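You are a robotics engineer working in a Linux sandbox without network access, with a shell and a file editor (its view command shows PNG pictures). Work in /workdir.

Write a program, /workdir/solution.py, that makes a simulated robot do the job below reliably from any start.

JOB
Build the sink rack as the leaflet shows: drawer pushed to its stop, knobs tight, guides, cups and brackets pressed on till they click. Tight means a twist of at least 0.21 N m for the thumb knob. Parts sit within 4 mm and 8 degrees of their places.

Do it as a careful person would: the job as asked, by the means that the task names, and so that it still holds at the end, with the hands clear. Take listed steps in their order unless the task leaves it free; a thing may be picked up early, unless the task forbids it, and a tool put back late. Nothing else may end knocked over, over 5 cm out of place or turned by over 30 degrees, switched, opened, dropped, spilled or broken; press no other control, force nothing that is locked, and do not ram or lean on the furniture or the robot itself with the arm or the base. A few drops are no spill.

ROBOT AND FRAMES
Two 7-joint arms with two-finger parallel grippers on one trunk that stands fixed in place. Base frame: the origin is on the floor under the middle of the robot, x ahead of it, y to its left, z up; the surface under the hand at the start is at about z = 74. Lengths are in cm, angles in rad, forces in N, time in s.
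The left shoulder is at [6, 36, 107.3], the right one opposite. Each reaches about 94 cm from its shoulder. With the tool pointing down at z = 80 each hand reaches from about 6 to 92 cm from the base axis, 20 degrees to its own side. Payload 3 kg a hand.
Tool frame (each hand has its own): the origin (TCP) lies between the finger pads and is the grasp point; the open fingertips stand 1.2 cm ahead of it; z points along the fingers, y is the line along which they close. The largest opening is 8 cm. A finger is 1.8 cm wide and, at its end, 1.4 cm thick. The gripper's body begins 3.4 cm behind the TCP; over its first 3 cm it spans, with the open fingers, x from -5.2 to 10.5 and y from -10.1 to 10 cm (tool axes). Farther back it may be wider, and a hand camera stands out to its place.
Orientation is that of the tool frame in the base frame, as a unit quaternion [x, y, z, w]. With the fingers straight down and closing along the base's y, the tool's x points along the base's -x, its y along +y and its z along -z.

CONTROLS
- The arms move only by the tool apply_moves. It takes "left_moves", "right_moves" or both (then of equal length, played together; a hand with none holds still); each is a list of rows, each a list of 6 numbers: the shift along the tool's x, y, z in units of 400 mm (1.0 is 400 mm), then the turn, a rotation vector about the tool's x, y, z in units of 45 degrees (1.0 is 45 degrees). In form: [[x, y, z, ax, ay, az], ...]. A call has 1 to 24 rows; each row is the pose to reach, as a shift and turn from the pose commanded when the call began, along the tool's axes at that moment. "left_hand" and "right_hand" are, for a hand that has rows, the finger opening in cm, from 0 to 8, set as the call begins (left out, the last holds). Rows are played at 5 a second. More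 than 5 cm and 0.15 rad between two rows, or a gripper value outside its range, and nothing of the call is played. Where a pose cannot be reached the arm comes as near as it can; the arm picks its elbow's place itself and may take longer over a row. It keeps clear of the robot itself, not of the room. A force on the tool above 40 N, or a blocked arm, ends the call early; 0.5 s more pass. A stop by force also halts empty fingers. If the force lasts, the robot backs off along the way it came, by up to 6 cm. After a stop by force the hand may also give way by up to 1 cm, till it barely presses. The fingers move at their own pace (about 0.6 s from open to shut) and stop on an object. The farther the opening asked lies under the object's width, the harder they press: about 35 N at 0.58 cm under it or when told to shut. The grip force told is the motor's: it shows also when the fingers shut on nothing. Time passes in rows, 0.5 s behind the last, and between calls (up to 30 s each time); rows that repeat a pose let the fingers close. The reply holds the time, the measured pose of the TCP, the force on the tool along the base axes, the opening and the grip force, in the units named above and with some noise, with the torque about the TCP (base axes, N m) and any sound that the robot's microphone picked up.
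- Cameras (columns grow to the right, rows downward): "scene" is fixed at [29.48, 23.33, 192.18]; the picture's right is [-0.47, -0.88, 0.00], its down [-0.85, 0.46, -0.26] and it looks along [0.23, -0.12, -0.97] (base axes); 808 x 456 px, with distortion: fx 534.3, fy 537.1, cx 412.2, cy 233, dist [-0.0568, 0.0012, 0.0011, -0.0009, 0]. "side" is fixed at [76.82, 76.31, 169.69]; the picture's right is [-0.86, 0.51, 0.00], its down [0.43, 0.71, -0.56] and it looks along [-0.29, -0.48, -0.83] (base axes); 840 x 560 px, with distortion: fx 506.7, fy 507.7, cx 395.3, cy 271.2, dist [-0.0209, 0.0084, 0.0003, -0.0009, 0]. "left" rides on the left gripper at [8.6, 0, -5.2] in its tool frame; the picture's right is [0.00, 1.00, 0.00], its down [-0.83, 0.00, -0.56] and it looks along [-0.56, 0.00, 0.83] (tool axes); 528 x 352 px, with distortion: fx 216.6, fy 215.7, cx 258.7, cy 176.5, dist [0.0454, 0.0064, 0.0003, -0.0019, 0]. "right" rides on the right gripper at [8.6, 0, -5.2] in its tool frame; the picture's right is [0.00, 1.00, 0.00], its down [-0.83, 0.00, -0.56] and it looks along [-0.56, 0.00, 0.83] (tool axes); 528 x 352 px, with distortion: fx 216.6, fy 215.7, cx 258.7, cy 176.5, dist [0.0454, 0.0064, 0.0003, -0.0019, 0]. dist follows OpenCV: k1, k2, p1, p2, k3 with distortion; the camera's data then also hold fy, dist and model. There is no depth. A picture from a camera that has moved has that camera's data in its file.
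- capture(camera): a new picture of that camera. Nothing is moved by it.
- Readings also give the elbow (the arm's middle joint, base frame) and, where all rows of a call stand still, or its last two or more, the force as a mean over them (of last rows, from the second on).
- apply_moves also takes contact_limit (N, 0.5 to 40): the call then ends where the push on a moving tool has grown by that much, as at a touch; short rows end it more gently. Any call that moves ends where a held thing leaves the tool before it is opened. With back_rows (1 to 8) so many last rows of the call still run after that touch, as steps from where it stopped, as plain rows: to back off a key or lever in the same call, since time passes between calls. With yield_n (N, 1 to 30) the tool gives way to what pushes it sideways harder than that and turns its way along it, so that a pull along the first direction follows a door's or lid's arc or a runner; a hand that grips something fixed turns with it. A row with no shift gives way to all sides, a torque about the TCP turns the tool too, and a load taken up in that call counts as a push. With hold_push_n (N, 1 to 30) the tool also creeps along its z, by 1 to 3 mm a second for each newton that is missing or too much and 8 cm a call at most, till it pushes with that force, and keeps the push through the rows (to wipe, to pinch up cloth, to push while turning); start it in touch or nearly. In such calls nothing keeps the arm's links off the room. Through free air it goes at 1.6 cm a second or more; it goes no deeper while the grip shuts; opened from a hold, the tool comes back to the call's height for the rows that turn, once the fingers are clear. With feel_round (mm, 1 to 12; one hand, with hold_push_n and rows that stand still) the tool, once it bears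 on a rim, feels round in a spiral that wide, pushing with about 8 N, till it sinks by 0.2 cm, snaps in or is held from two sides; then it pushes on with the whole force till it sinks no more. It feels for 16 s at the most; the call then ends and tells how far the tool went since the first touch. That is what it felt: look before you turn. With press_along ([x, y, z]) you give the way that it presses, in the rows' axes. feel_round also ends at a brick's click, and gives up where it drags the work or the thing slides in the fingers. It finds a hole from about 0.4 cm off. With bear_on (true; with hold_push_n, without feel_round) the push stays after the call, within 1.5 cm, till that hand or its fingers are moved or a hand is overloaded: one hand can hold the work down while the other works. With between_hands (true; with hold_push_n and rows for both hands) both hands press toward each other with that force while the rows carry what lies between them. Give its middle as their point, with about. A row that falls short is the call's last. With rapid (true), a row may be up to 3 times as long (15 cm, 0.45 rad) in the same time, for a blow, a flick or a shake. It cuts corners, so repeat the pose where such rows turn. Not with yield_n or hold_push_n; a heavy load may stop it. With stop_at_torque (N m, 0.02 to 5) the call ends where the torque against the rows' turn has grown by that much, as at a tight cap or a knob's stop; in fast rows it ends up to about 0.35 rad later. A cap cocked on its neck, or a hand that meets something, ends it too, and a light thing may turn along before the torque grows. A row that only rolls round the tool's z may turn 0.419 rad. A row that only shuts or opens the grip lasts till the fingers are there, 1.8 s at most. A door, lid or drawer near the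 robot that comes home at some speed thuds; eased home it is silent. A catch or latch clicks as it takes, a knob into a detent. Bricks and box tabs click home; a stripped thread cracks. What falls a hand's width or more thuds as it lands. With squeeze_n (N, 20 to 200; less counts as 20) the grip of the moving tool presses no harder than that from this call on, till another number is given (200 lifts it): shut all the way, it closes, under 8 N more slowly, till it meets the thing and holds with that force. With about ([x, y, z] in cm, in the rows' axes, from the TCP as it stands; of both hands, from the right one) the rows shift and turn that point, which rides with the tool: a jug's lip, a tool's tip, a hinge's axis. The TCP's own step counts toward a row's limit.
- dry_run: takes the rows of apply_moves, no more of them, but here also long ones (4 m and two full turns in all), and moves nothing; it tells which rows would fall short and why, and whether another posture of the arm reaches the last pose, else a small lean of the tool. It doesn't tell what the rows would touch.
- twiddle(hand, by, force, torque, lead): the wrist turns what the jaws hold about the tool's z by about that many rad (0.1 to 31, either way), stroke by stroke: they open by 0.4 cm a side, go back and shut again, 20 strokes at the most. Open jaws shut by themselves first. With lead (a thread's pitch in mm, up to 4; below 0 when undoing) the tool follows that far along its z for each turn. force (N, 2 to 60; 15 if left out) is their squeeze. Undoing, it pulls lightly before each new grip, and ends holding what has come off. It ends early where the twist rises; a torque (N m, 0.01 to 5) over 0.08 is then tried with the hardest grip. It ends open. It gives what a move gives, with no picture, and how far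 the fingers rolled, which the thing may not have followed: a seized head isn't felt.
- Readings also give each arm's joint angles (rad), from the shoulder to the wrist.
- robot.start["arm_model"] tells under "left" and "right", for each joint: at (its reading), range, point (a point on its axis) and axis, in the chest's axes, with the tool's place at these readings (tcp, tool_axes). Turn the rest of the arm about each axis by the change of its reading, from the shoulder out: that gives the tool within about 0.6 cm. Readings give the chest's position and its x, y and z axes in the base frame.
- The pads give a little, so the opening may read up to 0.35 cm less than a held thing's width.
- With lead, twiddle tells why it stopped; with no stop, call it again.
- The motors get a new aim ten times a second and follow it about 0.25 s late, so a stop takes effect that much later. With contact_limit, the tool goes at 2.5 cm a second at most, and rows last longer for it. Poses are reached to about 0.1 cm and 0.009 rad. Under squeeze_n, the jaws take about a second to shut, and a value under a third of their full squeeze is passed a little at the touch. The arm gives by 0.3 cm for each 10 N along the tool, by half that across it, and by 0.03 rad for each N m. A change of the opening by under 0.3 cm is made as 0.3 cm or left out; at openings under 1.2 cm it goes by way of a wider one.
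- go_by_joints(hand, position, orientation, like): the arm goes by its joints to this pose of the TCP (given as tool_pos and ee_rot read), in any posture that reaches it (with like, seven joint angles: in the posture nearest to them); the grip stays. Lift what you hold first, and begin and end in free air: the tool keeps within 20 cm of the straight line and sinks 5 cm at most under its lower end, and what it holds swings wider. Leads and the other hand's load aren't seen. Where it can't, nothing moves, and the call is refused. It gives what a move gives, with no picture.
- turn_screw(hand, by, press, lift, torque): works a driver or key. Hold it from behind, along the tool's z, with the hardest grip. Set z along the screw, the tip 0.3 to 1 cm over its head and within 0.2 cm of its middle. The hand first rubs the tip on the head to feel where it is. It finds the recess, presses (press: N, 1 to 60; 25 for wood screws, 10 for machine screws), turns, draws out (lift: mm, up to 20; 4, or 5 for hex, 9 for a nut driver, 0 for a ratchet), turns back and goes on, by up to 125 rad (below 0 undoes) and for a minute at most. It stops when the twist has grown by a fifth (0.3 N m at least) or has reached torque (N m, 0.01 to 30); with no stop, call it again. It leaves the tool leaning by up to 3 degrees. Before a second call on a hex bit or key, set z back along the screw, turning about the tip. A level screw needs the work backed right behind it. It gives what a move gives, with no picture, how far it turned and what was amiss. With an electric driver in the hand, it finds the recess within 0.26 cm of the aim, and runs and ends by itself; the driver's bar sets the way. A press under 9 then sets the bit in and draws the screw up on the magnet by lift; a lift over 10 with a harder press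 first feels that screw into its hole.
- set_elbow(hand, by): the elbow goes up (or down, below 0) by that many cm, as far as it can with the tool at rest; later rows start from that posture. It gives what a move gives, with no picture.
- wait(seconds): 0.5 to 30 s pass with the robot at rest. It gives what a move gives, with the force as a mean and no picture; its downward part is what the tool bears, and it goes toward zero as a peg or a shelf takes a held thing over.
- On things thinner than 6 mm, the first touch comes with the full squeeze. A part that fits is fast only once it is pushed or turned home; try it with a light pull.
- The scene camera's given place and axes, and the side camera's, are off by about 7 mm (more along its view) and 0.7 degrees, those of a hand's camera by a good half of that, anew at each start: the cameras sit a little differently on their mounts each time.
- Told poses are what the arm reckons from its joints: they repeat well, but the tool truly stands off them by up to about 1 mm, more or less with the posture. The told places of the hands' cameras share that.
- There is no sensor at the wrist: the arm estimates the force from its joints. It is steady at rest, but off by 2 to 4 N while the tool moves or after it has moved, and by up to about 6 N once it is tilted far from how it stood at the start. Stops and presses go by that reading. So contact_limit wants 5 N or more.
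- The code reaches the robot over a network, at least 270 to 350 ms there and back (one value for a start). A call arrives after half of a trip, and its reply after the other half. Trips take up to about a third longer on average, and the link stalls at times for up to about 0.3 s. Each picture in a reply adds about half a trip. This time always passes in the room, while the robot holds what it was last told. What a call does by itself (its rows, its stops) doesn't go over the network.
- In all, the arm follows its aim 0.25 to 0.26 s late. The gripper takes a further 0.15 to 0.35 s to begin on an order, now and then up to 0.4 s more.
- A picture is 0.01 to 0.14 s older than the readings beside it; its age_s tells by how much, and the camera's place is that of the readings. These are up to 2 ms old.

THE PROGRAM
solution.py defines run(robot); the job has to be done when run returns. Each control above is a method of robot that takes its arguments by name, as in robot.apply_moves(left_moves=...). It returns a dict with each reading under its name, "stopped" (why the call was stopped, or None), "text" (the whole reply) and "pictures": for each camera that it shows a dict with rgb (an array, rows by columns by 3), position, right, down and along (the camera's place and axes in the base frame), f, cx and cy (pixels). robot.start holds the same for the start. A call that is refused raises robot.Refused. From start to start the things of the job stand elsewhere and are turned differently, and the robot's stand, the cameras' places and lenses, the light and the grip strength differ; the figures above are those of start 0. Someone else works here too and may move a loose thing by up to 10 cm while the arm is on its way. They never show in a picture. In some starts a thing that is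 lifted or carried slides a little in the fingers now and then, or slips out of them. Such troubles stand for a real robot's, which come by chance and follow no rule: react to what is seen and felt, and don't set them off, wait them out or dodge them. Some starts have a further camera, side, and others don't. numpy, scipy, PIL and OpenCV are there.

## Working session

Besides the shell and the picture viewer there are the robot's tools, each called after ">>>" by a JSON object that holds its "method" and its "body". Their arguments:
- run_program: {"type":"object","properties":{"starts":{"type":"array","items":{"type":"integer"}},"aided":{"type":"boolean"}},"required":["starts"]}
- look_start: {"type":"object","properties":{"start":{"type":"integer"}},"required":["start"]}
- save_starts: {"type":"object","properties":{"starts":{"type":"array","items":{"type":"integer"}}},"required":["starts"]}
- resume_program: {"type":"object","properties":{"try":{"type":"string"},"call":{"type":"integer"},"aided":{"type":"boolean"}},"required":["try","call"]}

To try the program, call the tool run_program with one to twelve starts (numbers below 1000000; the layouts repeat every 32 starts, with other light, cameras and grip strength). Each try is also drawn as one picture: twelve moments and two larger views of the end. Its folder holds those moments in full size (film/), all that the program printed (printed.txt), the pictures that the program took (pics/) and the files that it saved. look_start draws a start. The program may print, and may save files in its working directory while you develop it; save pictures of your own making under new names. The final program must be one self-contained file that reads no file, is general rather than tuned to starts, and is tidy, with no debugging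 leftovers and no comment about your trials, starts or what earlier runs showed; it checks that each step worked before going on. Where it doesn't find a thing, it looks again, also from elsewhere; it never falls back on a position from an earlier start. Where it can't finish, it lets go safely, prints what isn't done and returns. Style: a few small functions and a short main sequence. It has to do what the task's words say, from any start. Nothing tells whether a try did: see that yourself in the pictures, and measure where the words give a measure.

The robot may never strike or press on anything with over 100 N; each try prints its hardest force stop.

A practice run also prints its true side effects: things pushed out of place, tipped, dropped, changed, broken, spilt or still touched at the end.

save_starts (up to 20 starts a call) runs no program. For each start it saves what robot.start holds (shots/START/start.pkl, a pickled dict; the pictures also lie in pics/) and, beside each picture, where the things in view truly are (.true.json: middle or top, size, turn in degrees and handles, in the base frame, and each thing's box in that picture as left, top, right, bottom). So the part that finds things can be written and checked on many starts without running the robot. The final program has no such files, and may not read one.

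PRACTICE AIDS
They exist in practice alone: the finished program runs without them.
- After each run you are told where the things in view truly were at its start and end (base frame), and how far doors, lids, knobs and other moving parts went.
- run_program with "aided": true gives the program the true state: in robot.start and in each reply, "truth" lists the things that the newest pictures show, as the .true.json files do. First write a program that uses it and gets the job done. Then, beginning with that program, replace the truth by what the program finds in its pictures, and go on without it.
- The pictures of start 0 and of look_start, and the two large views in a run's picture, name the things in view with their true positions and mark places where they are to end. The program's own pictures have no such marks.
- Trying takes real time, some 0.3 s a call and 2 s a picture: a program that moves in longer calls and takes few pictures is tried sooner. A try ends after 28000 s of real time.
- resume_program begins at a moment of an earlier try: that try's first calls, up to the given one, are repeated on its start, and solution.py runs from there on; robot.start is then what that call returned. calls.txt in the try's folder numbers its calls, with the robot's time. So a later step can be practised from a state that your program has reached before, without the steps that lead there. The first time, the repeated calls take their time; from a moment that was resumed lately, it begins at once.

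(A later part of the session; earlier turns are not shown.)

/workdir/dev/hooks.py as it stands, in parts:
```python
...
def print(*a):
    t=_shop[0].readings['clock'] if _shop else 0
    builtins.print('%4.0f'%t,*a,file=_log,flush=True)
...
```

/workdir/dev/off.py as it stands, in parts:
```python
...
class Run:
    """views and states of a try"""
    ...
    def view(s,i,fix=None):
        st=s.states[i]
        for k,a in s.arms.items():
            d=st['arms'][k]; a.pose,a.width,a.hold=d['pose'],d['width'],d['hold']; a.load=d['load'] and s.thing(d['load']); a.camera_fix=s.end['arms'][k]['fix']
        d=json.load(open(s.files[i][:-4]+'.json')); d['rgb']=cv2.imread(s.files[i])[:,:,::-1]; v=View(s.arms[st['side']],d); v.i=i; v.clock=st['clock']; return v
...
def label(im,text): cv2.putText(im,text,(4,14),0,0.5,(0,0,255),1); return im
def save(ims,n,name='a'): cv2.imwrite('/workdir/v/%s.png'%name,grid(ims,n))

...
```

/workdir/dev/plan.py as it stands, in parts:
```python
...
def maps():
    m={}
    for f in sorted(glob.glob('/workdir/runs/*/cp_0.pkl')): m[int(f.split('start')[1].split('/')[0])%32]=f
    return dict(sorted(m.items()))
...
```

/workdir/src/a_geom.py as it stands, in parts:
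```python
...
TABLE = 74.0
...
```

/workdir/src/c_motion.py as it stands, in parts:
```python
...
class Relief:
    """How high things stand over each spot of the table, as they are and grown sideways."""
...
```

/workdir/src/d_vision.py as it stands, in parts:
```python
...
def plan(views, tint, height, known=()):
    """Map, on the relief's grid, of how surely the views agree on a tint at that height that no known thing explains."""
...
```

View /workdir/v/a.png

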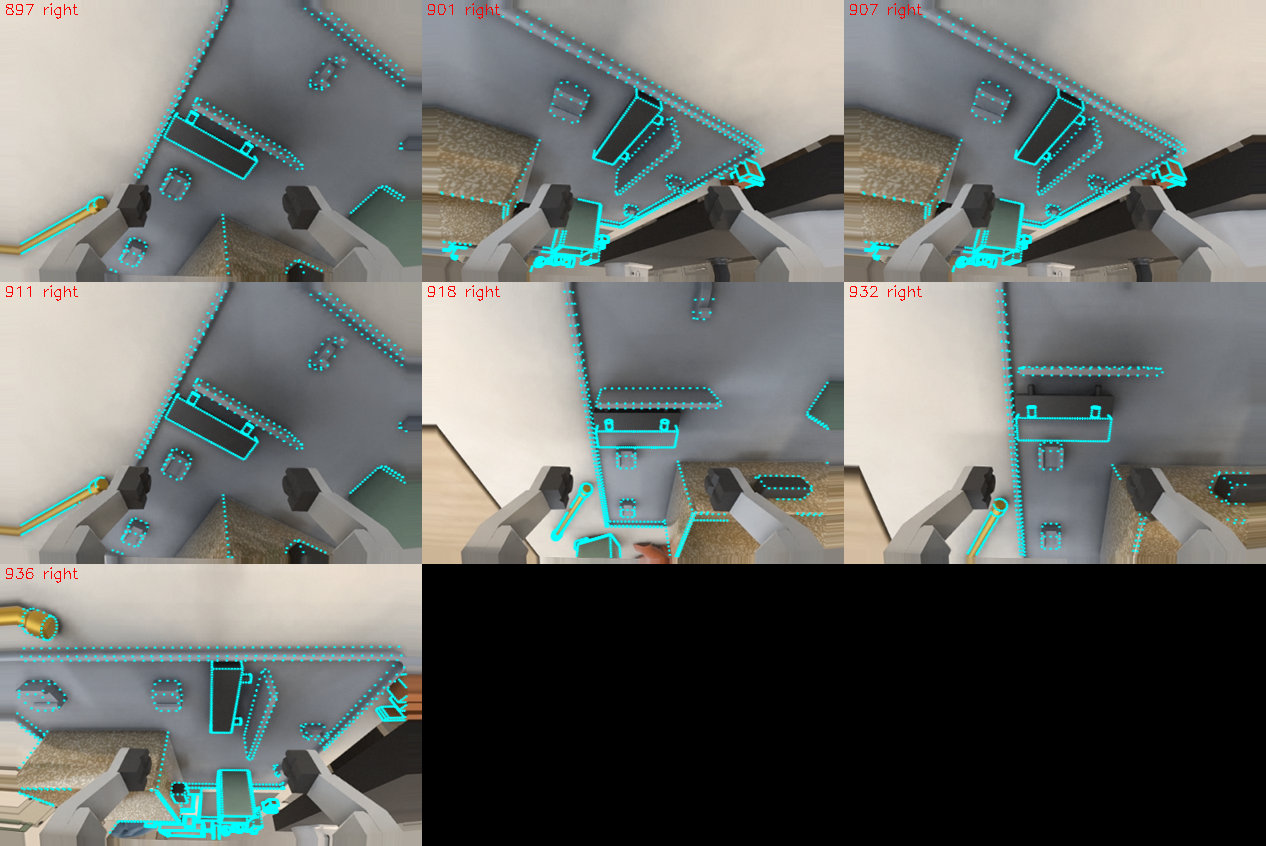

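```bash
cd /workdir && cat src/d_vision.py
```

```text
# ------------------------------------------------------------------ pictures

MOUNT = frame((8.64, 0, -5.22), (-0.5623, 0, 0.8269), np.array([-0.8269, 0, -0.5623]))
ANY = (-2, -1, 998, 999)
TINTS = {  # ramps up and down over hue (degrees), saturation and lightness; 'dark' goes by the surroundings
    'white': (ANY, (-2, -1, 0.05, 0.1), (0.6, 0.8, 998, 999)),
    'pale': (ANY, (-2, -1, 0.1, 0.15), (0.28, 0.4, 998, 999)),
    'dark': (ANY, (-2, -1, 0.15, 0.28), (-2, -1, 0.53, 0.7)),
    'grey': ((208, 228, 290, 310), (0.025, 0.055, 0.16, 0.24), (0.25, 0.36, 998, 999)),
    'beige': ((48, 56, 74, 88), (0.08, 0.16, 0.42, 0.55), (0.25, 0.42, 998, 999)),
    'wood': ((47, 54, 66, 71), (0.2, 0.32, 998, 999), ANY),
    'brass': ((63, 69, 90, 100), (0.28, 0.48, 998, 999), ANY),
    'orange': ((16, 27, 47, 53), (0.18, 0.36, 998, 999), ANY),
    'green': ((95, 115, 172, 188), (0.05, 0.12, 998, 999), ANY),
    'blue': ((190, 205, 260, 280), (0.22, 0.34, 998, 999), ANY),
    'red': ((0, 8, 30, 36), (0.22, 0.36, 998, 999), ANY),
}


def fill(canvas, pixels, value):
    cv2.fillConvexPoly(canvas, cv2.convexHull((pixels * 16).astype(np.int32)), value, shift=4)


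class View:
    """A picture from a hand's camera, freed of the lens's distortion. `free` marks the pixels that show the room."""

    def __init__(self, arm, picture):
        self.arm, self.tints = arm, {}
        self.tool = frame(picture['position'], picture['along'], np.array(picture['down'])) @ inv(MOUNT)
        self.tool[:3, 3] = arm.pose[:3, 3]
        self.lens = np.array([[picture['f'], 0, picture['cx']], [0, picture['fy'], picture['cy']], [0, 0, 1]])
        raw = np.ascontiguousarray(picture['rgb'], np.uint8)
        self.size = raw.shape[1::-1]
        maps = cv2.initUndistortRectifyMap(self.lens, np.array(picture['dist']), None, self.lens, self.size, cv2.CV_32FC1)
        self.rgb = cv2.remap(raw, *maps, cv2.INTER_CUBIC, borderMode=cv2.BORDER_REPLICATE)
        free = cv2.remap(np.ones(raw.shape[:2], np.uint8), *maps, cv2.INTER_NEAREST)
        for piece in finger_pieces(arm.width):
            fill(free, self.pixels(carry(self.tool, piece.corners)), 0)
        self.free = cv2.erode(free, np.ones((7, 7)), borderValue=0)
        self.hands = [Thing(hand_kind(round(arm.other.width, 1)), arm.other.pose)]
        self.hands += [Thing(holder.load.kind, holder.pose @ holder.hold) for holder in (arm, arm.other) if holder.load]
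        self.blot = 71 if arm.load or arm.other.load else int(1100 / (self.eye[2] - TABLE)) | 1
        samples = raw[::4, ::4].reshape(-1, 3).astype(np.float32)
        samples = samples[samples.max(1) < 252]
        self.white = samples[samples.min(1) >= np.percentile(samples.min(1), 90)].mean(0)

    @property
    def pose(self):
        return self.tool @ MOUNT @ self.arm.camera_fix

    @property
    def eye(self):
        return self.pose[:3, 3]

    @property
    def matrix(self):
        return self.lens @ inv(self.pose)[:3]

    def of_load(self):
        """The same view, for finding the load itself."""
        view = copy.copy(self)
        view.hands = self.hands[:1]
        return view

    def pixels(self, points):
        seen = carry(self.matrix, points)
        return seen[..., :2] / np.maximum(seen[..., 2:], 0.2)

    def shows(self, points):
        columns, rows = np.clip(self.pixels(points).round(), 0, np.subtract(self.size, 1)).astype(int).T
        return (self.free[rows, columns] > 0) & (carry(self.matrix, points)[:, 2] > 3)

    def smooth(self):
        return cv2.GaussianBlur(self.rgb.astype(np.float32), (0, 0), 0.7) / self.white

    def tint(self, name):
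        """How surely each pixel has that tint, from 0 to 255."""
        if not self.tints:
            red, green, blue = cv2.split(np.log(self.smooth() + 0.02))
            saturation, hue = cv2.cartToPolar(red - green, green - blue, angleInDegrees=True)
            surroundings = cv2.morphologyEx(green, cv2.MORPH_CLOSE, np.ones((self.blot, self.blot)))
            for tint, ramps in TINTS.items():
                sure, lightness = 255, np.exp(green - 0.65 * surroundings * (tint == 'dark'))
                for value, (a, b, c, d) in zip((hue, saturation, lightness), ramps):
                    sure = sure * np.clip(np.minimum((value - a) / (b - a), (d - value) / (d - c)), 0, 1)
                self.tints[tint] = sure.astype(np.uint8)
        return self.tints[name]

    def hidden(self, points, things):
        """Which of the points lie behind the things, the other hand or a load."""
        eye, hidden = self.eye, np.zeros(len(points), bool)
        rays = unit(points - eye)
        for thing in things + self.hands:
            to_thing, back = thing.middle - eye, inv(thing.pose)
            near = np.linalg.norm(np.cross(rays, to_thing), axis=1) < thing.kind.shape.radius + 0.2
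            hidden[near] |= thing.kind.shape.hides(carry(back, points[near]), carry(back, eye), thing.kind.margin)
        return hidden


def blank(canvas, matrix, things, tints, over=np.inf):
    """Sets to zero where the things show one of the tints, or stand higher than `over`."""
    for thing in things:
        for corners, tint in thing.kind.shape.patches:
            if tint in tints and tint != 'white' or (corners @ thing.pose[2, :3]).max() + thing.pose[2, 3] > over:
                seen = carry(matrix @ thing.pose, corners)
                if seen[:, 2].min() > 2:
                    fill(canvas, seen[:, :2] / seen[:, 2:], 0)


def plan(views, tint, height, known=()):
    """Map, on the relief's grid, of how surely the views agree on a tint at that height that no known thing explains."""
    cells = np.array([[0, Relief.CELL, Relief.CORNER[0]], [Relief.CELL, 0, Relief.CORNER[1]], [0, 0, height], [0, 0, 1]])
    total, count = np.zeros(Relief.SIZE, np.float32), np.full(Relief.SIZE, 0.5, np.float32)
    for view in views:
        shown, new = view.free.copy(), np.ones_like(view.free)
        blank(shown, view.matrix, known, [], height + 3)
        blank(new, view.matrix, [*known, *view.hands], [tint])
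        layers = shown, view.tint(tint) * shown * cv2.erode(new, np.ones((5, 5)))
        free, sure = (cv2.warpPerspective(layer, view.matrix @ cells, Relief.SIZE[::-1], flags=cv2.WARP_INVERSE_MAP | 1)
                      for layer in layers)
        total += sure
        count += free
    return total / count / 255


def spots(views, tint, height, size, known):
    """Places where a patch of that tint and about that size stands out, the clearest first."""
    coarse = 2 * Relief.CELL
    sure = cv2.resize(plan(views, tint, height, known), None, fx=0.5, fy=0.5, interpolation=cv2.INTER_AREA)
    peaks = cv2.GaussianBlur(sure, (0, 0), 0.35 * size / coarse) - cv2.GaussianBlur(sure, (0, 0), 1.1 * size / coarse)
    cells = np.argwhere((peaks > 0.025) & (peaks == cv2.dilate(peaks, np.ones((9, 9)))))
    return [np.r_[Relief.CORNER + (cell + 0.25) * coarse, height] for cell in cells[np.argsort(-peaks[tuple(cells.T)])]]


# ------------------------------------------------------------------ finding things by their tints

class Judge:
    """Tells how well a kind of thing, in poses near one place, agrees with the tints in the views."""
    TILE = 96

    def __init__(self, kind, middle, views, others, most=4, margin=1):
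        self.shape, self.tints = kind.shape, sorted({patch[1] for patch in kind.shape.patches})
        self.reach = max(1.25 * kind.shape.radius + 1, kind.shape.radius + margin)
        probes = middle + 0.4 * kind.shape.radius * np.array([X, -X, Y, -Y])
        views = sorted((view for view in views if view.shows(probes).any()), key=lambda view: np.linalg.norm(view.eye - middle))
        tiles = sorted((self.tile(view, middle, others) for view in views[:most + 2]), key=lambda tile: -tile[0])[:most]
        self.views = [tile[1] for tile in tiles]
        if tiles:
            self.matrices, self.eyes, free, sure = (np.array(column) for column in list(zip(*tiles))[2:])
            self.free, self.sure = np.vstack(free), [np.vstack(sure[:, k]).astype(np.float32) for k in range(len(self.tints))]

    def tile(self, view, middle, others):
        """Worth, view, camera, free pixels and tints of a small picture that is centred on the place."""
        eye, size = view.eye, (self.TILE, self.TILE)
        distance = np.linalg.norm(middle - eye)
        focal, half = self.TILE / 2 * distance / self.reach, self.TILE / 2
        matrix = np.array([[focal, 0, half], [0, focal, half], [0, 0, 1]]) @ inv(frame(eye, middle - eye, view.pose[:3, 1]))[:3]
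        warp = view.matrix[:, :3] @ inv(matrix[:, :3])
        free, *sure = (cv2.warpPerspective(layer, warp, size, flags=cv2.WARP_INVERSE_MAP | 1)
                       for layer in [view.free] + [view.tint(tint) for tint in self.tints])
        grid = np.mgrid[1:self.TILE:3, 1:self.TILE:3][::-1].reshape(2, -1).T
        rays = np.c_[grid, np.ones(len(grid))] @ inv(matrix[:, :3]).T
        depths = np.clip((eye[2] - middle[2]) / np.maximum(-rays[:, 2], 1e-3), distance / 2, distance + self.reach)
        hidden = view.hidden(eye + rays * depths[:, None], others).reshape(self.TILE // 3, -1)
        free[np.kron(hidden, np.ones((3, 3))) > 0] = 0
        blank(free, matrix, others + view.hands, self.tints)
        free = cv2.erode(free, np.ones((5, 5)))
        near = [np.maximum(0, 1 - cv2.distanceTransform((layer * free < 128).view(np.uint8), cv2.DIST_L2, 3) / 14) for layer in sure]
        return free[24:-24, 24:-24].mean() ** 2 / distance, view, matrix, eye, free, np.stack([np.divide(sure, 255), near], -1)

    def score(self, pose):
        """From 0 to 1: how much more each tint shows inside its outline than round it."""
        if not self.views:
            return 0
        corners = carry(pose, self.shape.patch_corners)
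        seen = carry(self.matrices, corners)
        pixels = np.clip(seen[..., :2] / np.maximum(seen[..., 2:], 0.2), -200, 300)
        farthest = np.maximum.reduceat(np.linalg.norm(corners - self.eyes[:, None], axis=2), self.shape.patch_firsts[:-1], axis=1)
        canvas = np.zeros((len(self.views), self.TILE, self.TILE), np.uint8)
        for tile, points, order in zip(canvas, pixels, np.argsort(-farthest)):
            for k in order:
                fill(tile, points[slice(*self.shape.patch_firsts[k:k + 2])], 1 + self.tints.index(self.shape.patches[k][1]))
        total, weights = 0, 1e-6
        for k, sure in enumerate(self.sure):
            outline = (canvas.reshape(self.free.shape) == k + 1).view(np.uint8)
            inside, ring = outline & self.free, (cv2.dilate(outline, np.ones((9, 9))) - outline) & self.free
            (within, near), round_it = cv2.mean(sure, inside)[:2], cv2.mean(sure, ring)[0]
            share = cv2.countNonZero(inside) / (cv2.countNonZero(outline) + 1)
            weight = min(1, cv2.countNonZero(outline) * (2 * self.reach / self.TILE) ** 2 / len(self.views) / 1.5)
            total += weight * max(within - round_it, 0.3 * near * (1 - round_it)) * min(1, 2 * share)
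            weights += weight
        return total / weights - max(0, TABLE - 0.3 - corners[:, 2].min()) / 3

    def climb(self, pose, spread, steps, basis=None):
        """The best score and pose that random steps of shrinking size find."""
        best, step = self.score(pose), None
        for size in np.geomspace(1.2, 0.25, steps):
            if step is None:
                step = RANDOM.normal(size=6) * spread * size * (RANDOM.random(6) < 0.6)
                if basis is not None:
                    step = basis @ step
                elif RANDOM.random() < 0.25:
                    step[:3] = 2 * step[0] * unit(pose[:3, RANDOM.integers(3)] * (1, 1, 0))
            trial = nudged(pose, carry(pose, self.shape.middle), step)
            score = self.score(trial)
            best, pose, step = (score, trial, step) if score > best else (best, pose, None)
        return best, pose


def nudged(pose, pivot, step):
    return shift(pivot) @ untwist(step) @ shift(-pivot) @ pose


def floor_at(things, spot):
    """Height of the table, or of the highest floor of a thing, under the spot."""
    floors = [thing.pose[2, 3] + FLOORS[thing.kind] for thing in things if thing.kind in FLOORS
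              and (np.abs(carry(inv(thing.pose), spot)[:2]) < thing.kind.shape.corners.max(0)[:2]).all()]
    return max([TABLE] + [floor for floor in floors if floor < spot[2] + 1])


def resting(kind, ways, points, spot, floor):
    """The poses in which the thing lies in one of the ways on the floor, with one of those points of it over the spot."""
    poses = []
    for way, yaw, point in itertools.product(ways, kind.yaws, np.atleast_2d(points)):
        pose = turn(Z, yaw) @ way
        poses.append(shift(*(spot - carry(pose, point))[:2], floor - carry(pose, kind.shape.corners)[:, 2].min()) @ pose)
    return poses


def guesses(kind, poses, views, others, count, steps, known=()):
    """The best of the poses, unlike each other and improved, with their scores; the best first."""
    judge = Judge(kind, carry(np.array(poses), kind.shape.middle).mean(0), views, others, 3 if count > 1 else 2)
    scores, starts = np.array([judge.score(pose) for pose in poses]), list(known)
    for k in np.argsort(-scores):
        if len(starts) < count and scores[k] > 0.05 and all(kind.angle(poses[k], other) > 30 for other in starts):
            starts.append(poses[k])
    return sorted((judge.climb(pose, kind.spread(pose), steps) for pose in starts), key=lambda guess: -guess[0])


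# ------------------------------------------------------------------ fitting edges

def edge_samples(thing, view, others, reach):
    """For the edge points that show: edge strength across each, by half pixels, and how they move in the picture
    with the thing (the first six columns) and with the camera."""
    shape, camera = thing.kind.shape, view.pose
    index = shape.seen_from(carry(inv(thing.pose), camera[:3, 3]))
    points = carry(thing.pose, shape.points[index])
    keep = view.shows(points) & ~view.hidden(points, others)
    index, points = index[keep], points[keep]
    pixels, seen = view.pixels(points), carry(inv(camera), points)
    along = unit(view.pixels(points + 0.01 * shape.along[index] @ thing.pose[:3, :3].T) - pixels)
    across = along[:, ::-1] * (1, -1)
    steps = np.arange(-reach - 0.5, reach + 0.6, 0.5)
    places = (pixels[:, None] + steps[:, None] * across[:, None])[:, None] + (np.arange(-1, 2)[:, None] * along[:, None])[:, :, None]
    if not len(points):
        return np.zeros((0, len(steps) - 2)), np.zeros((0, 12))
    colours = cv2.remap(view.smooth(), places.reshape(len(points), -1, 2).astype(np.float32), None, cv2.INTER_CUBIC,
                        borderMode=cv2.BORDER_REPLICATE).reshape(len(points), 3, -1, 3).mean(1)
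    strength = np.linalg.norm(colours[:, 2:] - colours[:, :-2], axis=2)
    slope = across * view.lens.diagonal()[:2] / seen[:, 2:]
    by_camera = np.c_[slope, -(slope * seen[:, :2]).sum(1) / seen[:, 2]]
    by_room = by_camera @ camera[:3, :3].T
    return strength, np.c_[by_room, np.cross(points - thing.middle, by_room), -by_camera, -np.cross(seen, by_camera)]


def ridges(strength):
    """Edge strength, capped and measured against its surroundings."""
    capped = (strength / (strength + 0.08)).astype(np.float32)
    return capped - cv2.GaussianBlur(capped, (0, 1), 5, borderType=cv2.BORDER_REPLICATE)


def best_step(strength, moves, spread):
    """The step, drawn round zero with that spread, that lays the points on the strongest edges."""
    gain, middle, rows = ridges(strength), strength.shape[1] // 2, np.arange(len(strength))
    mean, scatter = np.zeros(len(spread)), np.eye(len(spread))
    for blur in (3, 3, 2, 2, 1.5, 1, 1, 0.5):
        draws = RANDOM.multivariate_normal(mean, scatter, 250, method='cholesky')
        columns = np.clip(np.rint(2 * (draws * spread) @ moves.T).astype(int) + middle, 0, 2 * middle)
        scores = cv2.GaussianBlur(gain, (0, 1), blur)[rows, columns].mean(1) - 0.001 * (draws ** 2).sum(1)
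        elite = draws[np.argsort(-scores)[:25]]
        scatter = 0.8 * np.cov((elite - mean).T, ddof=0) + 0.2 * scatter + 1e-6 * np.eye(len(spread))
        mean = elite.mean(0)
    return mean * spread


def nearest_edges(strength):
    """Offset (pixels) and weight of the edge nearest to each point."""
    offsets, rows = (np.arange(1, strength.shape[1] - 1) - strength.shape[1] // 2) / 2, np.arange(len(strength))
    inner = strength[:, 1:-1]
    merit = ((inner >= strength[:, :-2]) & (inner > strength[:, 2:])) * inner * np.exp(-0.5 * (offsets / 1.2) ** 2)
    peak = merit.argmax(1)
    before, at, after = (strength[rows, peak + k] for k in range(3))
    offset = offsets[peak] + 0.25 * (before - after) / np.minimum(before - 2 * at + after, -1e-6)
    weight = (merit[rows, peak] > 0) * at ** 2 / (at ** 2 + 0.05 ** 2) / (1 + (offset / 0.9) ** 2) ** 2
    return np.where(weight > 0, offset, 0), weight


def weakest_agreement(moves, weights):
    """How well the edges agree that fix the thing along the line where they agree least."""
    ways, few = unit(moves[:, :3]), 2 * np.eye(3)
    return eigh(ways.T * weights @ ways + few * weights.mean(), ways.T @ ways + few, eigvals_only=True)[0]


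def fit(thing, views, others, spread, basis=np.eye(6), camera_spread=np.zeros(6), searches=(1, 0.35)):
    """Moves the thing, and with a camera spread the first view's camera, till its edges lie on those in the views.
    `spread` is how far off it may be along the axes of `basis`. Returns how well the edges agree, from 0 to 1."""
    arm, spread = views[0].arm, np.r_[spread, camera_spread]
    scale = np.eye(12) * spread
    scale[:6, :6] = basis @ scale[:6, :6]
    scale, gone, agreement = scale[:, spread > 0], np.zeros((spread > 0).sum()), 0
    for search in (*searches, 0, 0, 0, 0):
        samples = [edge_samples(thing, view, others, 14 if search else 3) for view in views]
        strength, moves = (np.vstack(column) for column in zip(*samples))
        if len(strength) < 12:
            return 0
        if search:
            some = RANDOM.permutation(len(moves))[:900]
            step = best_step(strength[some], moves[some] @ scale, np.full(len(gone), search))
        else:
            offsets, weights = nearest_edges(strength)
            weighted, agreement = (moves @ scale).T * weights, weakest_agreement(moves, weights)
            step = np.linalg.solve(weighted @ moves @ scale + 4 * np.eye(len(gone)), weighted @ offsets - 4 * gone)
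        gone += step
        thing.pose = nudged(thing.pose, thing.middle, scale[:6] @ step)
        arm.camera_fix = arm.camera_fix @ untwist(scale[6:] @ step)
    return agreement


def contrast(thing, shape, views, others):
    """From -1 to 1: how far the views agree that this part of the thing is darker than what shows round it."""
    steps = [0.5] * 3
    for view in views:
        eye = carry(inv(thing.pose), view.eye)
        index = shape.seen_from(eye)
        rim, rays = shape.points[index], shape.points[index] - eye
        across = unit(np.cross(rays, shape.along[index])) * np.linalg.norm(rays, axis=1, keepdims=True) / 130
        across *= np.sign((across * (shape.face_a + shape.face_b)[index]).sum(1, keepdims=True))
        inner, outer = (carry(thing.pose, rim + side * across) for side in SIDES)
        keep = view.shows(outer) & ~view.hidden(carry(thing.pose, rim - 0.3 * unit(rays)), [thing, *others])
        keep &= ~np.any([part.hides(eye + 2 * (rays + across), eye) for part in thing.kind.dark_parts], axis=0)
        lightness = np.log(view.smooth()[..., 2] + 0.03)
        inside, outside = (map_coordinates(lightness, view.pixels(points[keep]).T[::-1], order=1, mode='nearest') for points in (inner, outer))
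        steps.extend(np.clip((outside - inside) / 0.25, -1, 1))
    return np.mean(steps)


def showing(thing, judge, others):
    """From 0 to 1: how well the thing's colours show where it is taken to be."""
    tinted = max(judge.score(thing.pose), 0)
    darker = [contrast(thing, shape, judge.views, others) for shape in thing.kind.dark_parts]
    return max(0, np.mean(darker)) * min(1, 3 * tinted) if darker else tinted


def merit(thing, views, others, spread=None):
    """Fits the thing to the best of the views and tells, from 0 to about 1, how well tints and edges then agree."""
    judge = Judge(thing.kind, thing.middle, views, others)
    if not judge.views:
        return 0
    agreement = fit(thing, judge.views, others, thing.kind.slack(thing.pose) if spread is None else spread)
    return np.sqrt(showing(thing, judge, others) * agreement) / thing.kind.plain


def refit(thing, views, others):
    """Fits a thing that can only have moved along the table."""
    return merit(thing, views, others, thing.kind.slack(thing.pose) * ALONG_TABLE)


def level(kind, pose):
    """The pose of a round thing, spun so that its grips stand upright."""
    if kind.spin is None:
        return pose
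    return max((pose @ spin for spin in turns(kind.spin, 120)), key=lambda spun: spun[2, :3] @ np.cross(Y, kind.spin))


def laid_flat(thing, others):
    """The thing in the nearest pose in which it rests flat on what is under it, and by how many degrees that tilts it."""
    kind, pose = thing.kind, level(thing.kind, thing.pose)
    up = max((pose[:3, :3] @ (rest @ inv(same))[2, :3] for rest in kind.rests for same in kind.alike), key=lambda up: up[2])
    tilt = np.arccos(min(up[2], 1))
    pose = nudged(pose, thing.middle, np.r_[0, 0, 0, unit(np.cross(up, Z)) * tilt])
    return Thing(kind, raised(pose, floor_at(others, thing.middle) - carry(pose, kind.shape.corners)[:, 2].min())), np.degrees(tilt)


def settle(thing, views, others):
    """Like `merit`, but takes the thing to lie flat unless the views speak against that."""
    worth = merit(thing, views, others)
    flat, tilt = laid_flat(thing, others)
    flat_worth = merit(flat, views, others, thing.kind.slack(flat.pose) * (1, 1, 0.3, 0, 0, 1)) if tilt < 25 else 0
    if flat_worth > 0.9 * worth and not clashes(flat, others):
        thing.pose = flat.pose
        return max(worth, flat_worth)
    thing.pose = level(thing.kind, thing.pose)
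    return 0.95 * worth


def clashes(thing, others):
    """Whether the thing would fill room that another fills."""
    points = carry(thing.pose, thing.kind.shape.points[::5])
    return any((other.kind.shape.depth(carry(inv(other.pose), points)) < -0.2).mean() > 0.2 for other in others
               if np.linalg.norm(other.middle - thing.middle) < other.kind.shape.radius + 1)


def weighed(kind, poses, views, others):
    """Merit and fitted pose for each of the poses."""
    things = [Thing(kind, pose) for pose in poses]
    return [(settle(thing, views, others) * (not clashes(thing, others)), thing.pose) for thing in things]


def best_of(found):
    return max([(0, None), *found], key=lambda entry: entry[0])


def resolve(kind, pose, views, others):
    """The merit and the likeliest pose of a thing that lies about where that pose says, in whatever way."""
    found = [(0, pose)]
    for count, steps in ((4, 40), (6, 50)) if kind.leans else ((3, 70),):
        middle = carry(found[0][1], kind.shape.middle)
        poses = resting(kind, kind.rests + kind.leans, kind.shape.middle, middle, floor_at(others, middle))
        found = guesses(kind, poses, views, others, count, steps, [guess[1] for guess in found[:2]])
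    return best_of(weighed(kind, [pose for score, pose in found[:3] if score > 0.8 * found[0][0]], views, others))


def sightings(kind, views, others, allowed):
    """Rough poses in which the views seem to show a thing of that kind at an allowed spot, the likeliest first."""
    found = []
    for tint, points, size in kind.cues:
        heights = [TABLE + 0.2 + carry(rest, points)[..., 2].mean() - carry(rest, kind.shape.corners)[:, 2].min() for rest in kind.rests]
        heights = [max(heights), min(heights)] if np.ptp(heights) > 4 else [np.median(heights)]
        heights += [heights[-1] + other.pose[2, 3] - TABLE for other in others if other.kind is SHELF and other.fitted]
        for height in heights:
            for spot in list(filter(allowed, spots(views, tint, height, size, others)))[:20]:
                found += guesses(kind, resting(kind, kind.rests, points, spot, floor_at(others, spot)), views, others, 1, 30)
    things = [Thing(kind, pose) for score, pose in sorted(found, key=lambda guess: -guess[0])[:10] if score > 0.15]
    return [thing.pose for thing in sorted(things, key=lambda thing: -merit(thing, views, others))]


def search(kind, views, others, allowed, known=(), tries=3):
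    """The merit and the pose of the clearest thing of that kind that the views show, at a known pose or elsewhere."""
    def leads():
        yield from known
        yield from sightings(kind, views, others, allowed)

    best, tried = best_of(weighed(kind, known, views, others)), []
    for pose in leads() if best[0] < CLEAR else ():
        middle = carry(pose, kind.shape.middle)
        if all(np.linalg.norm(middle - place) > 0.8 for place in tried):
            tried.append(middle)
            worth, pose = resolve(kind, pose, views, others)
            DEBUG > 1 and print('    ', kind.name, middle.round(1), round(worth, 2))
            best = best_of([best, (worth and worth * allowed(carry(pose, kind.shape.middle)), pose)])
        if len(tried) == tries or best[0] > CLEAR:
            break
    twin = best_of(weighed(kind, [best[1] @ twin for twin in kind.twins if best[1] is not None], views, others))
    return twin if twin[0] > 1.08 * best[0] else best


DOUBTFUL, SURE, CLEAR = 0.42, 0.6, 0.8
ALONG_TABLE = np.array([1, 1, 0, 0, 0, 1])
```

```bash
cd /workdir && cat dev/ed.py dev/sim.py dev/build.py dev/lib.py; cp -r src /tmp/src_023
```

```text
def sub(f,a,b,n=1):
    f='/workdir/src/'+f if '/' not in f else f
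    s=open(f).read(); assert a in s,(f,a); open(f,'w').write(s.replace(a,b,n))
def cut(f,a,b,new):
    """replace from marker a up to (not including) marker b"""
    f='/workdir/src/'+f if '/' not in f else f
    s=open(f).read(); i=s.index(a); j=s.index(b,i+1) if b else len(s); open(f,'w').write(s[:i]+new+s[j:])
"""plays the planner on saved maps, with the motions faked"""
from plan import *
import lib; g=vars(lib); LOG=[]
def f_scrut(shop,thing): return []
def f_pick(shop,thing,views,to_go=0):
    cost,arm,grip=best_pick(shop.arms,thing,shop.things,to_go)
    if np.isinf(cost): raise Trouble('NO WAY %s %s'%(thing.kind.name,thing.middle.round(1)))
    if grip.cost>4.5 or cost>14: LOG.append('%s%s w%.1f c%.0f/%.0f'%(thing.kind.name,thing.middle[:2].round(),grip.width,grip.cost,cost))
    shop.things.remove(thing); arm.load,arm.grip,arm.hold=thing,grip,inv(grip.pose); return arm
def f_draw(thing,views,arm,pin,way):
    LOG.append('DRAG %s%s by %s'%(thing.kind.name,thing.middle[:2].round(),way[:2].round())); arm.shop.move(thing,laid_flat(Thing(thing.kind,shift(way)@thing.pose),arm.shop.without(thing))[0].pose)
_goal=[None]
def f_travel(self,goal,*a): _goal[0]=goal
def f_creep(arm,goal,*a): return False
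def f_let(arm):
    t,arm.load=arm.load,None; m=t.middle; t.pose=raised(_goal[0],-2.5)@arm.hold; arm.shop.things.append(t); LOG.append('aside %s%s>%s'%(t.kind.name,m[:2].round(),t.middle[:2].round()))
def f_mount(shop,step):
    place=place_of(shop,step)
    if not shop.loose(step.kind): LOG.append('-'+step.kind.name); shop.things.append(Thing(step.kind,place,True)); return
    tg=costs_to_go(shop,step.kind,place,shop.things)
    if np.isinf(tg).all(): raise Trouble('NOPLACE')
    arm=take(shop,shop.loose(step.kind),tg); t,arm.load=arm.load,None; t.pose,t.fitted=place,True; shop.things.append(t)
Arm.travel=f_travel; Arm.withdraw=lambda *a:None
g.update(scrutinise=f_scrut,pick_up=f_pick,drag=f_draw,creep=f_creep,let_go=f_let,mount=f_mount,find_rack=lambda *a:None,print=lambda *a:LOG.append('!'+str(a[0])) if '!'+str(a[0]) not in LOG else None)
def go(s,f):
    shop=shop_of(f); LOG.clear(); t=time.process_time()
    for x in list(shop.things):
        if x.middle[0]>105: shop.things.remove(x)
        elif x.kind in COUNTS and not x.fitted:
            fl,a=laid_flat(x,shop.without(x))
            if a<6 and abs(fl.middle[2]-x.middle[2])<.3: x.pose=fl.pose
    for k,step in enumerate(STEPS):
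        if not persist(shop,step):
            LOG.append('FAILED %d'%k); [shop.things.remove(x) for x in shop.loose(step.kind)[:1]]; shop.things.append(Thing(step.kind,place_of(shop,step),True))
    print(s,'(%.0fs)'%(time.process_time()-t),'; '.join(LOG).replace('.]',']').replace('. ',' ').replace('[ ','['),flush=True)
if __name__=='__main__':
    M=maps()
    for s in ([int(a) for a in sys.argv[1:]] or M): go(s,M[s])
import glob,sys
parts=[open(f).read() for f in sorted(glob.glob('/workdir/src/[a-z]_*.py'))]
for f in sys.argv[1:]: parts.append('\n\n'+open(f).read())
open('/workdir/solution.py','w').write(''.join(parts))
compile(''.join(parts),'s','exec'); print(''.join(parts).count('\n'),'lines')
"""loads the src modules into one namespace"""
import glob as _g
for _f in sorted(_g.glob('/workdir/src/[a-z]_*.py')): exec(compile(open(_f).read(),_f,'exec'),globals())
np.set_printoptions(precision=2,suppress=True,linewidth=200)
```

```bash
cd /workdir && cat > /tmp/a.py <<'E'
import sys,re; sys.path.insert(0,'/workdir/dev')
from plan import *
ims=[]
for s,f in maps().items():
    run=int(f[14:17]); st=int(f.split('start')[1].split('/')[0])
    if run<21: continue
    r=Run(run,st); views=[r.view(i) for i in range(12)]
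    b=cv2.morphologyEx((plan(views,'pale',TABLE)>0.45).astype(np.uint8),cv2.MORPH_OPEN,np.ones((7,7)))
    out=[]
    for ax in (1,0):
        c=b.sum(ax); k=np.flatnonzero(c>0.15*c.max()); out+=[round(Relief.CORNER[1-ax]+0.2*k[0],1),round(Relief.CORNER[1-ax]+0.2*k[-1],1)]
    print(s,out,flush=True)
    ims.append(label(cv2.resize(np.dstack([b*255]*3),None,fx=.3,fy=.3,interpolation=cv2.INTER_AREA)[::-1,::-1].copy(),str(s)))
save(ims,5)
E
python /tmp/a.py
```

```text
0 [np.float64(34.8), np.float64(118.8), np.float64(-46.6), np.float64(78.0)]
1 [np.float64(29.8), np.float64(118.8), np.float64(-57.6), np.float64(95.8)]
2 [np.float64(44.4), np.float64(118.8), np.float64(-52.4), np.float64(88.6)]
3 [np.float64(34.8), np.float64(118.8), np.float64(-52.4), np.float64(87.6)]
4 [np.float64(34.8), np.float64(118.8), np.float64(-47.4), np.float64(90.4)]
5 [np.float64(49.2), np.float64(118.8), np.float64(-62.4), np.float64(95.6)]
6 [np.float64(30.0), np.float64(118.8), np.float64(-52.4), np.float64(95.8)]
7 [np.float64(39.6), np.float64(118.8), np.float64(-52.4), np.float64(95.2)]
8 [np.float64(44.4), np.float64(118.8), np.float64(-47.4), np.float64(90.2)]
9 [np.float64(44.2), np.float64(118.8), np.float64(-52.4), np.float64(95.8)]
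11 [np.float64(39.8), np.float64(118.8), np.float64(-52.4), np.float64(92.2)]
12 [np.float64(30.0), np.float64(118.8), np.float64(-62.4), np.float64(95.8)]
13 [np.float64(34.8), np.float64(118.8), np.float64(-52.4), np.float64(92.2)]
16 [np.float64(49.2), np.float64(118.8), np.float64(-47.4), np.float64(84.4)]
21 [np.float64(49.6), np.float64(118.8), np.float64(-47.4), np.float64(72.6)]
24 [np.float64(34.8), np.float64(118.8), np.float64(-47.8), np.float64(72.4)]
25 [np.float64(15.0), np.float64(118.8), np.float64(-42.4), np.float64(77.8)]
26 [np.float64(44.4), np.float64(118.8), np.float64(-62.4), np.float64(95.8)]
27 [np.float64(34.8), np.float64(118.8), np.float64(-47.0), np.float64(77.6)]
28 [np.float64(49.6), np.float64(118.8), np.float64(-57.4), np.float64(95.2)]
29 [np.float64(39.6), np.float64(118.8), np.float64(-47.2), np.float64(88.0)]
30 [np.float64(34.8), np.float64(118.8), np.float64(-62.2), np.float64(95.8)]
31 [np.float64(39.8), np.float64(118.8), np.float64(-57.4), np.float64(88.8)]
```

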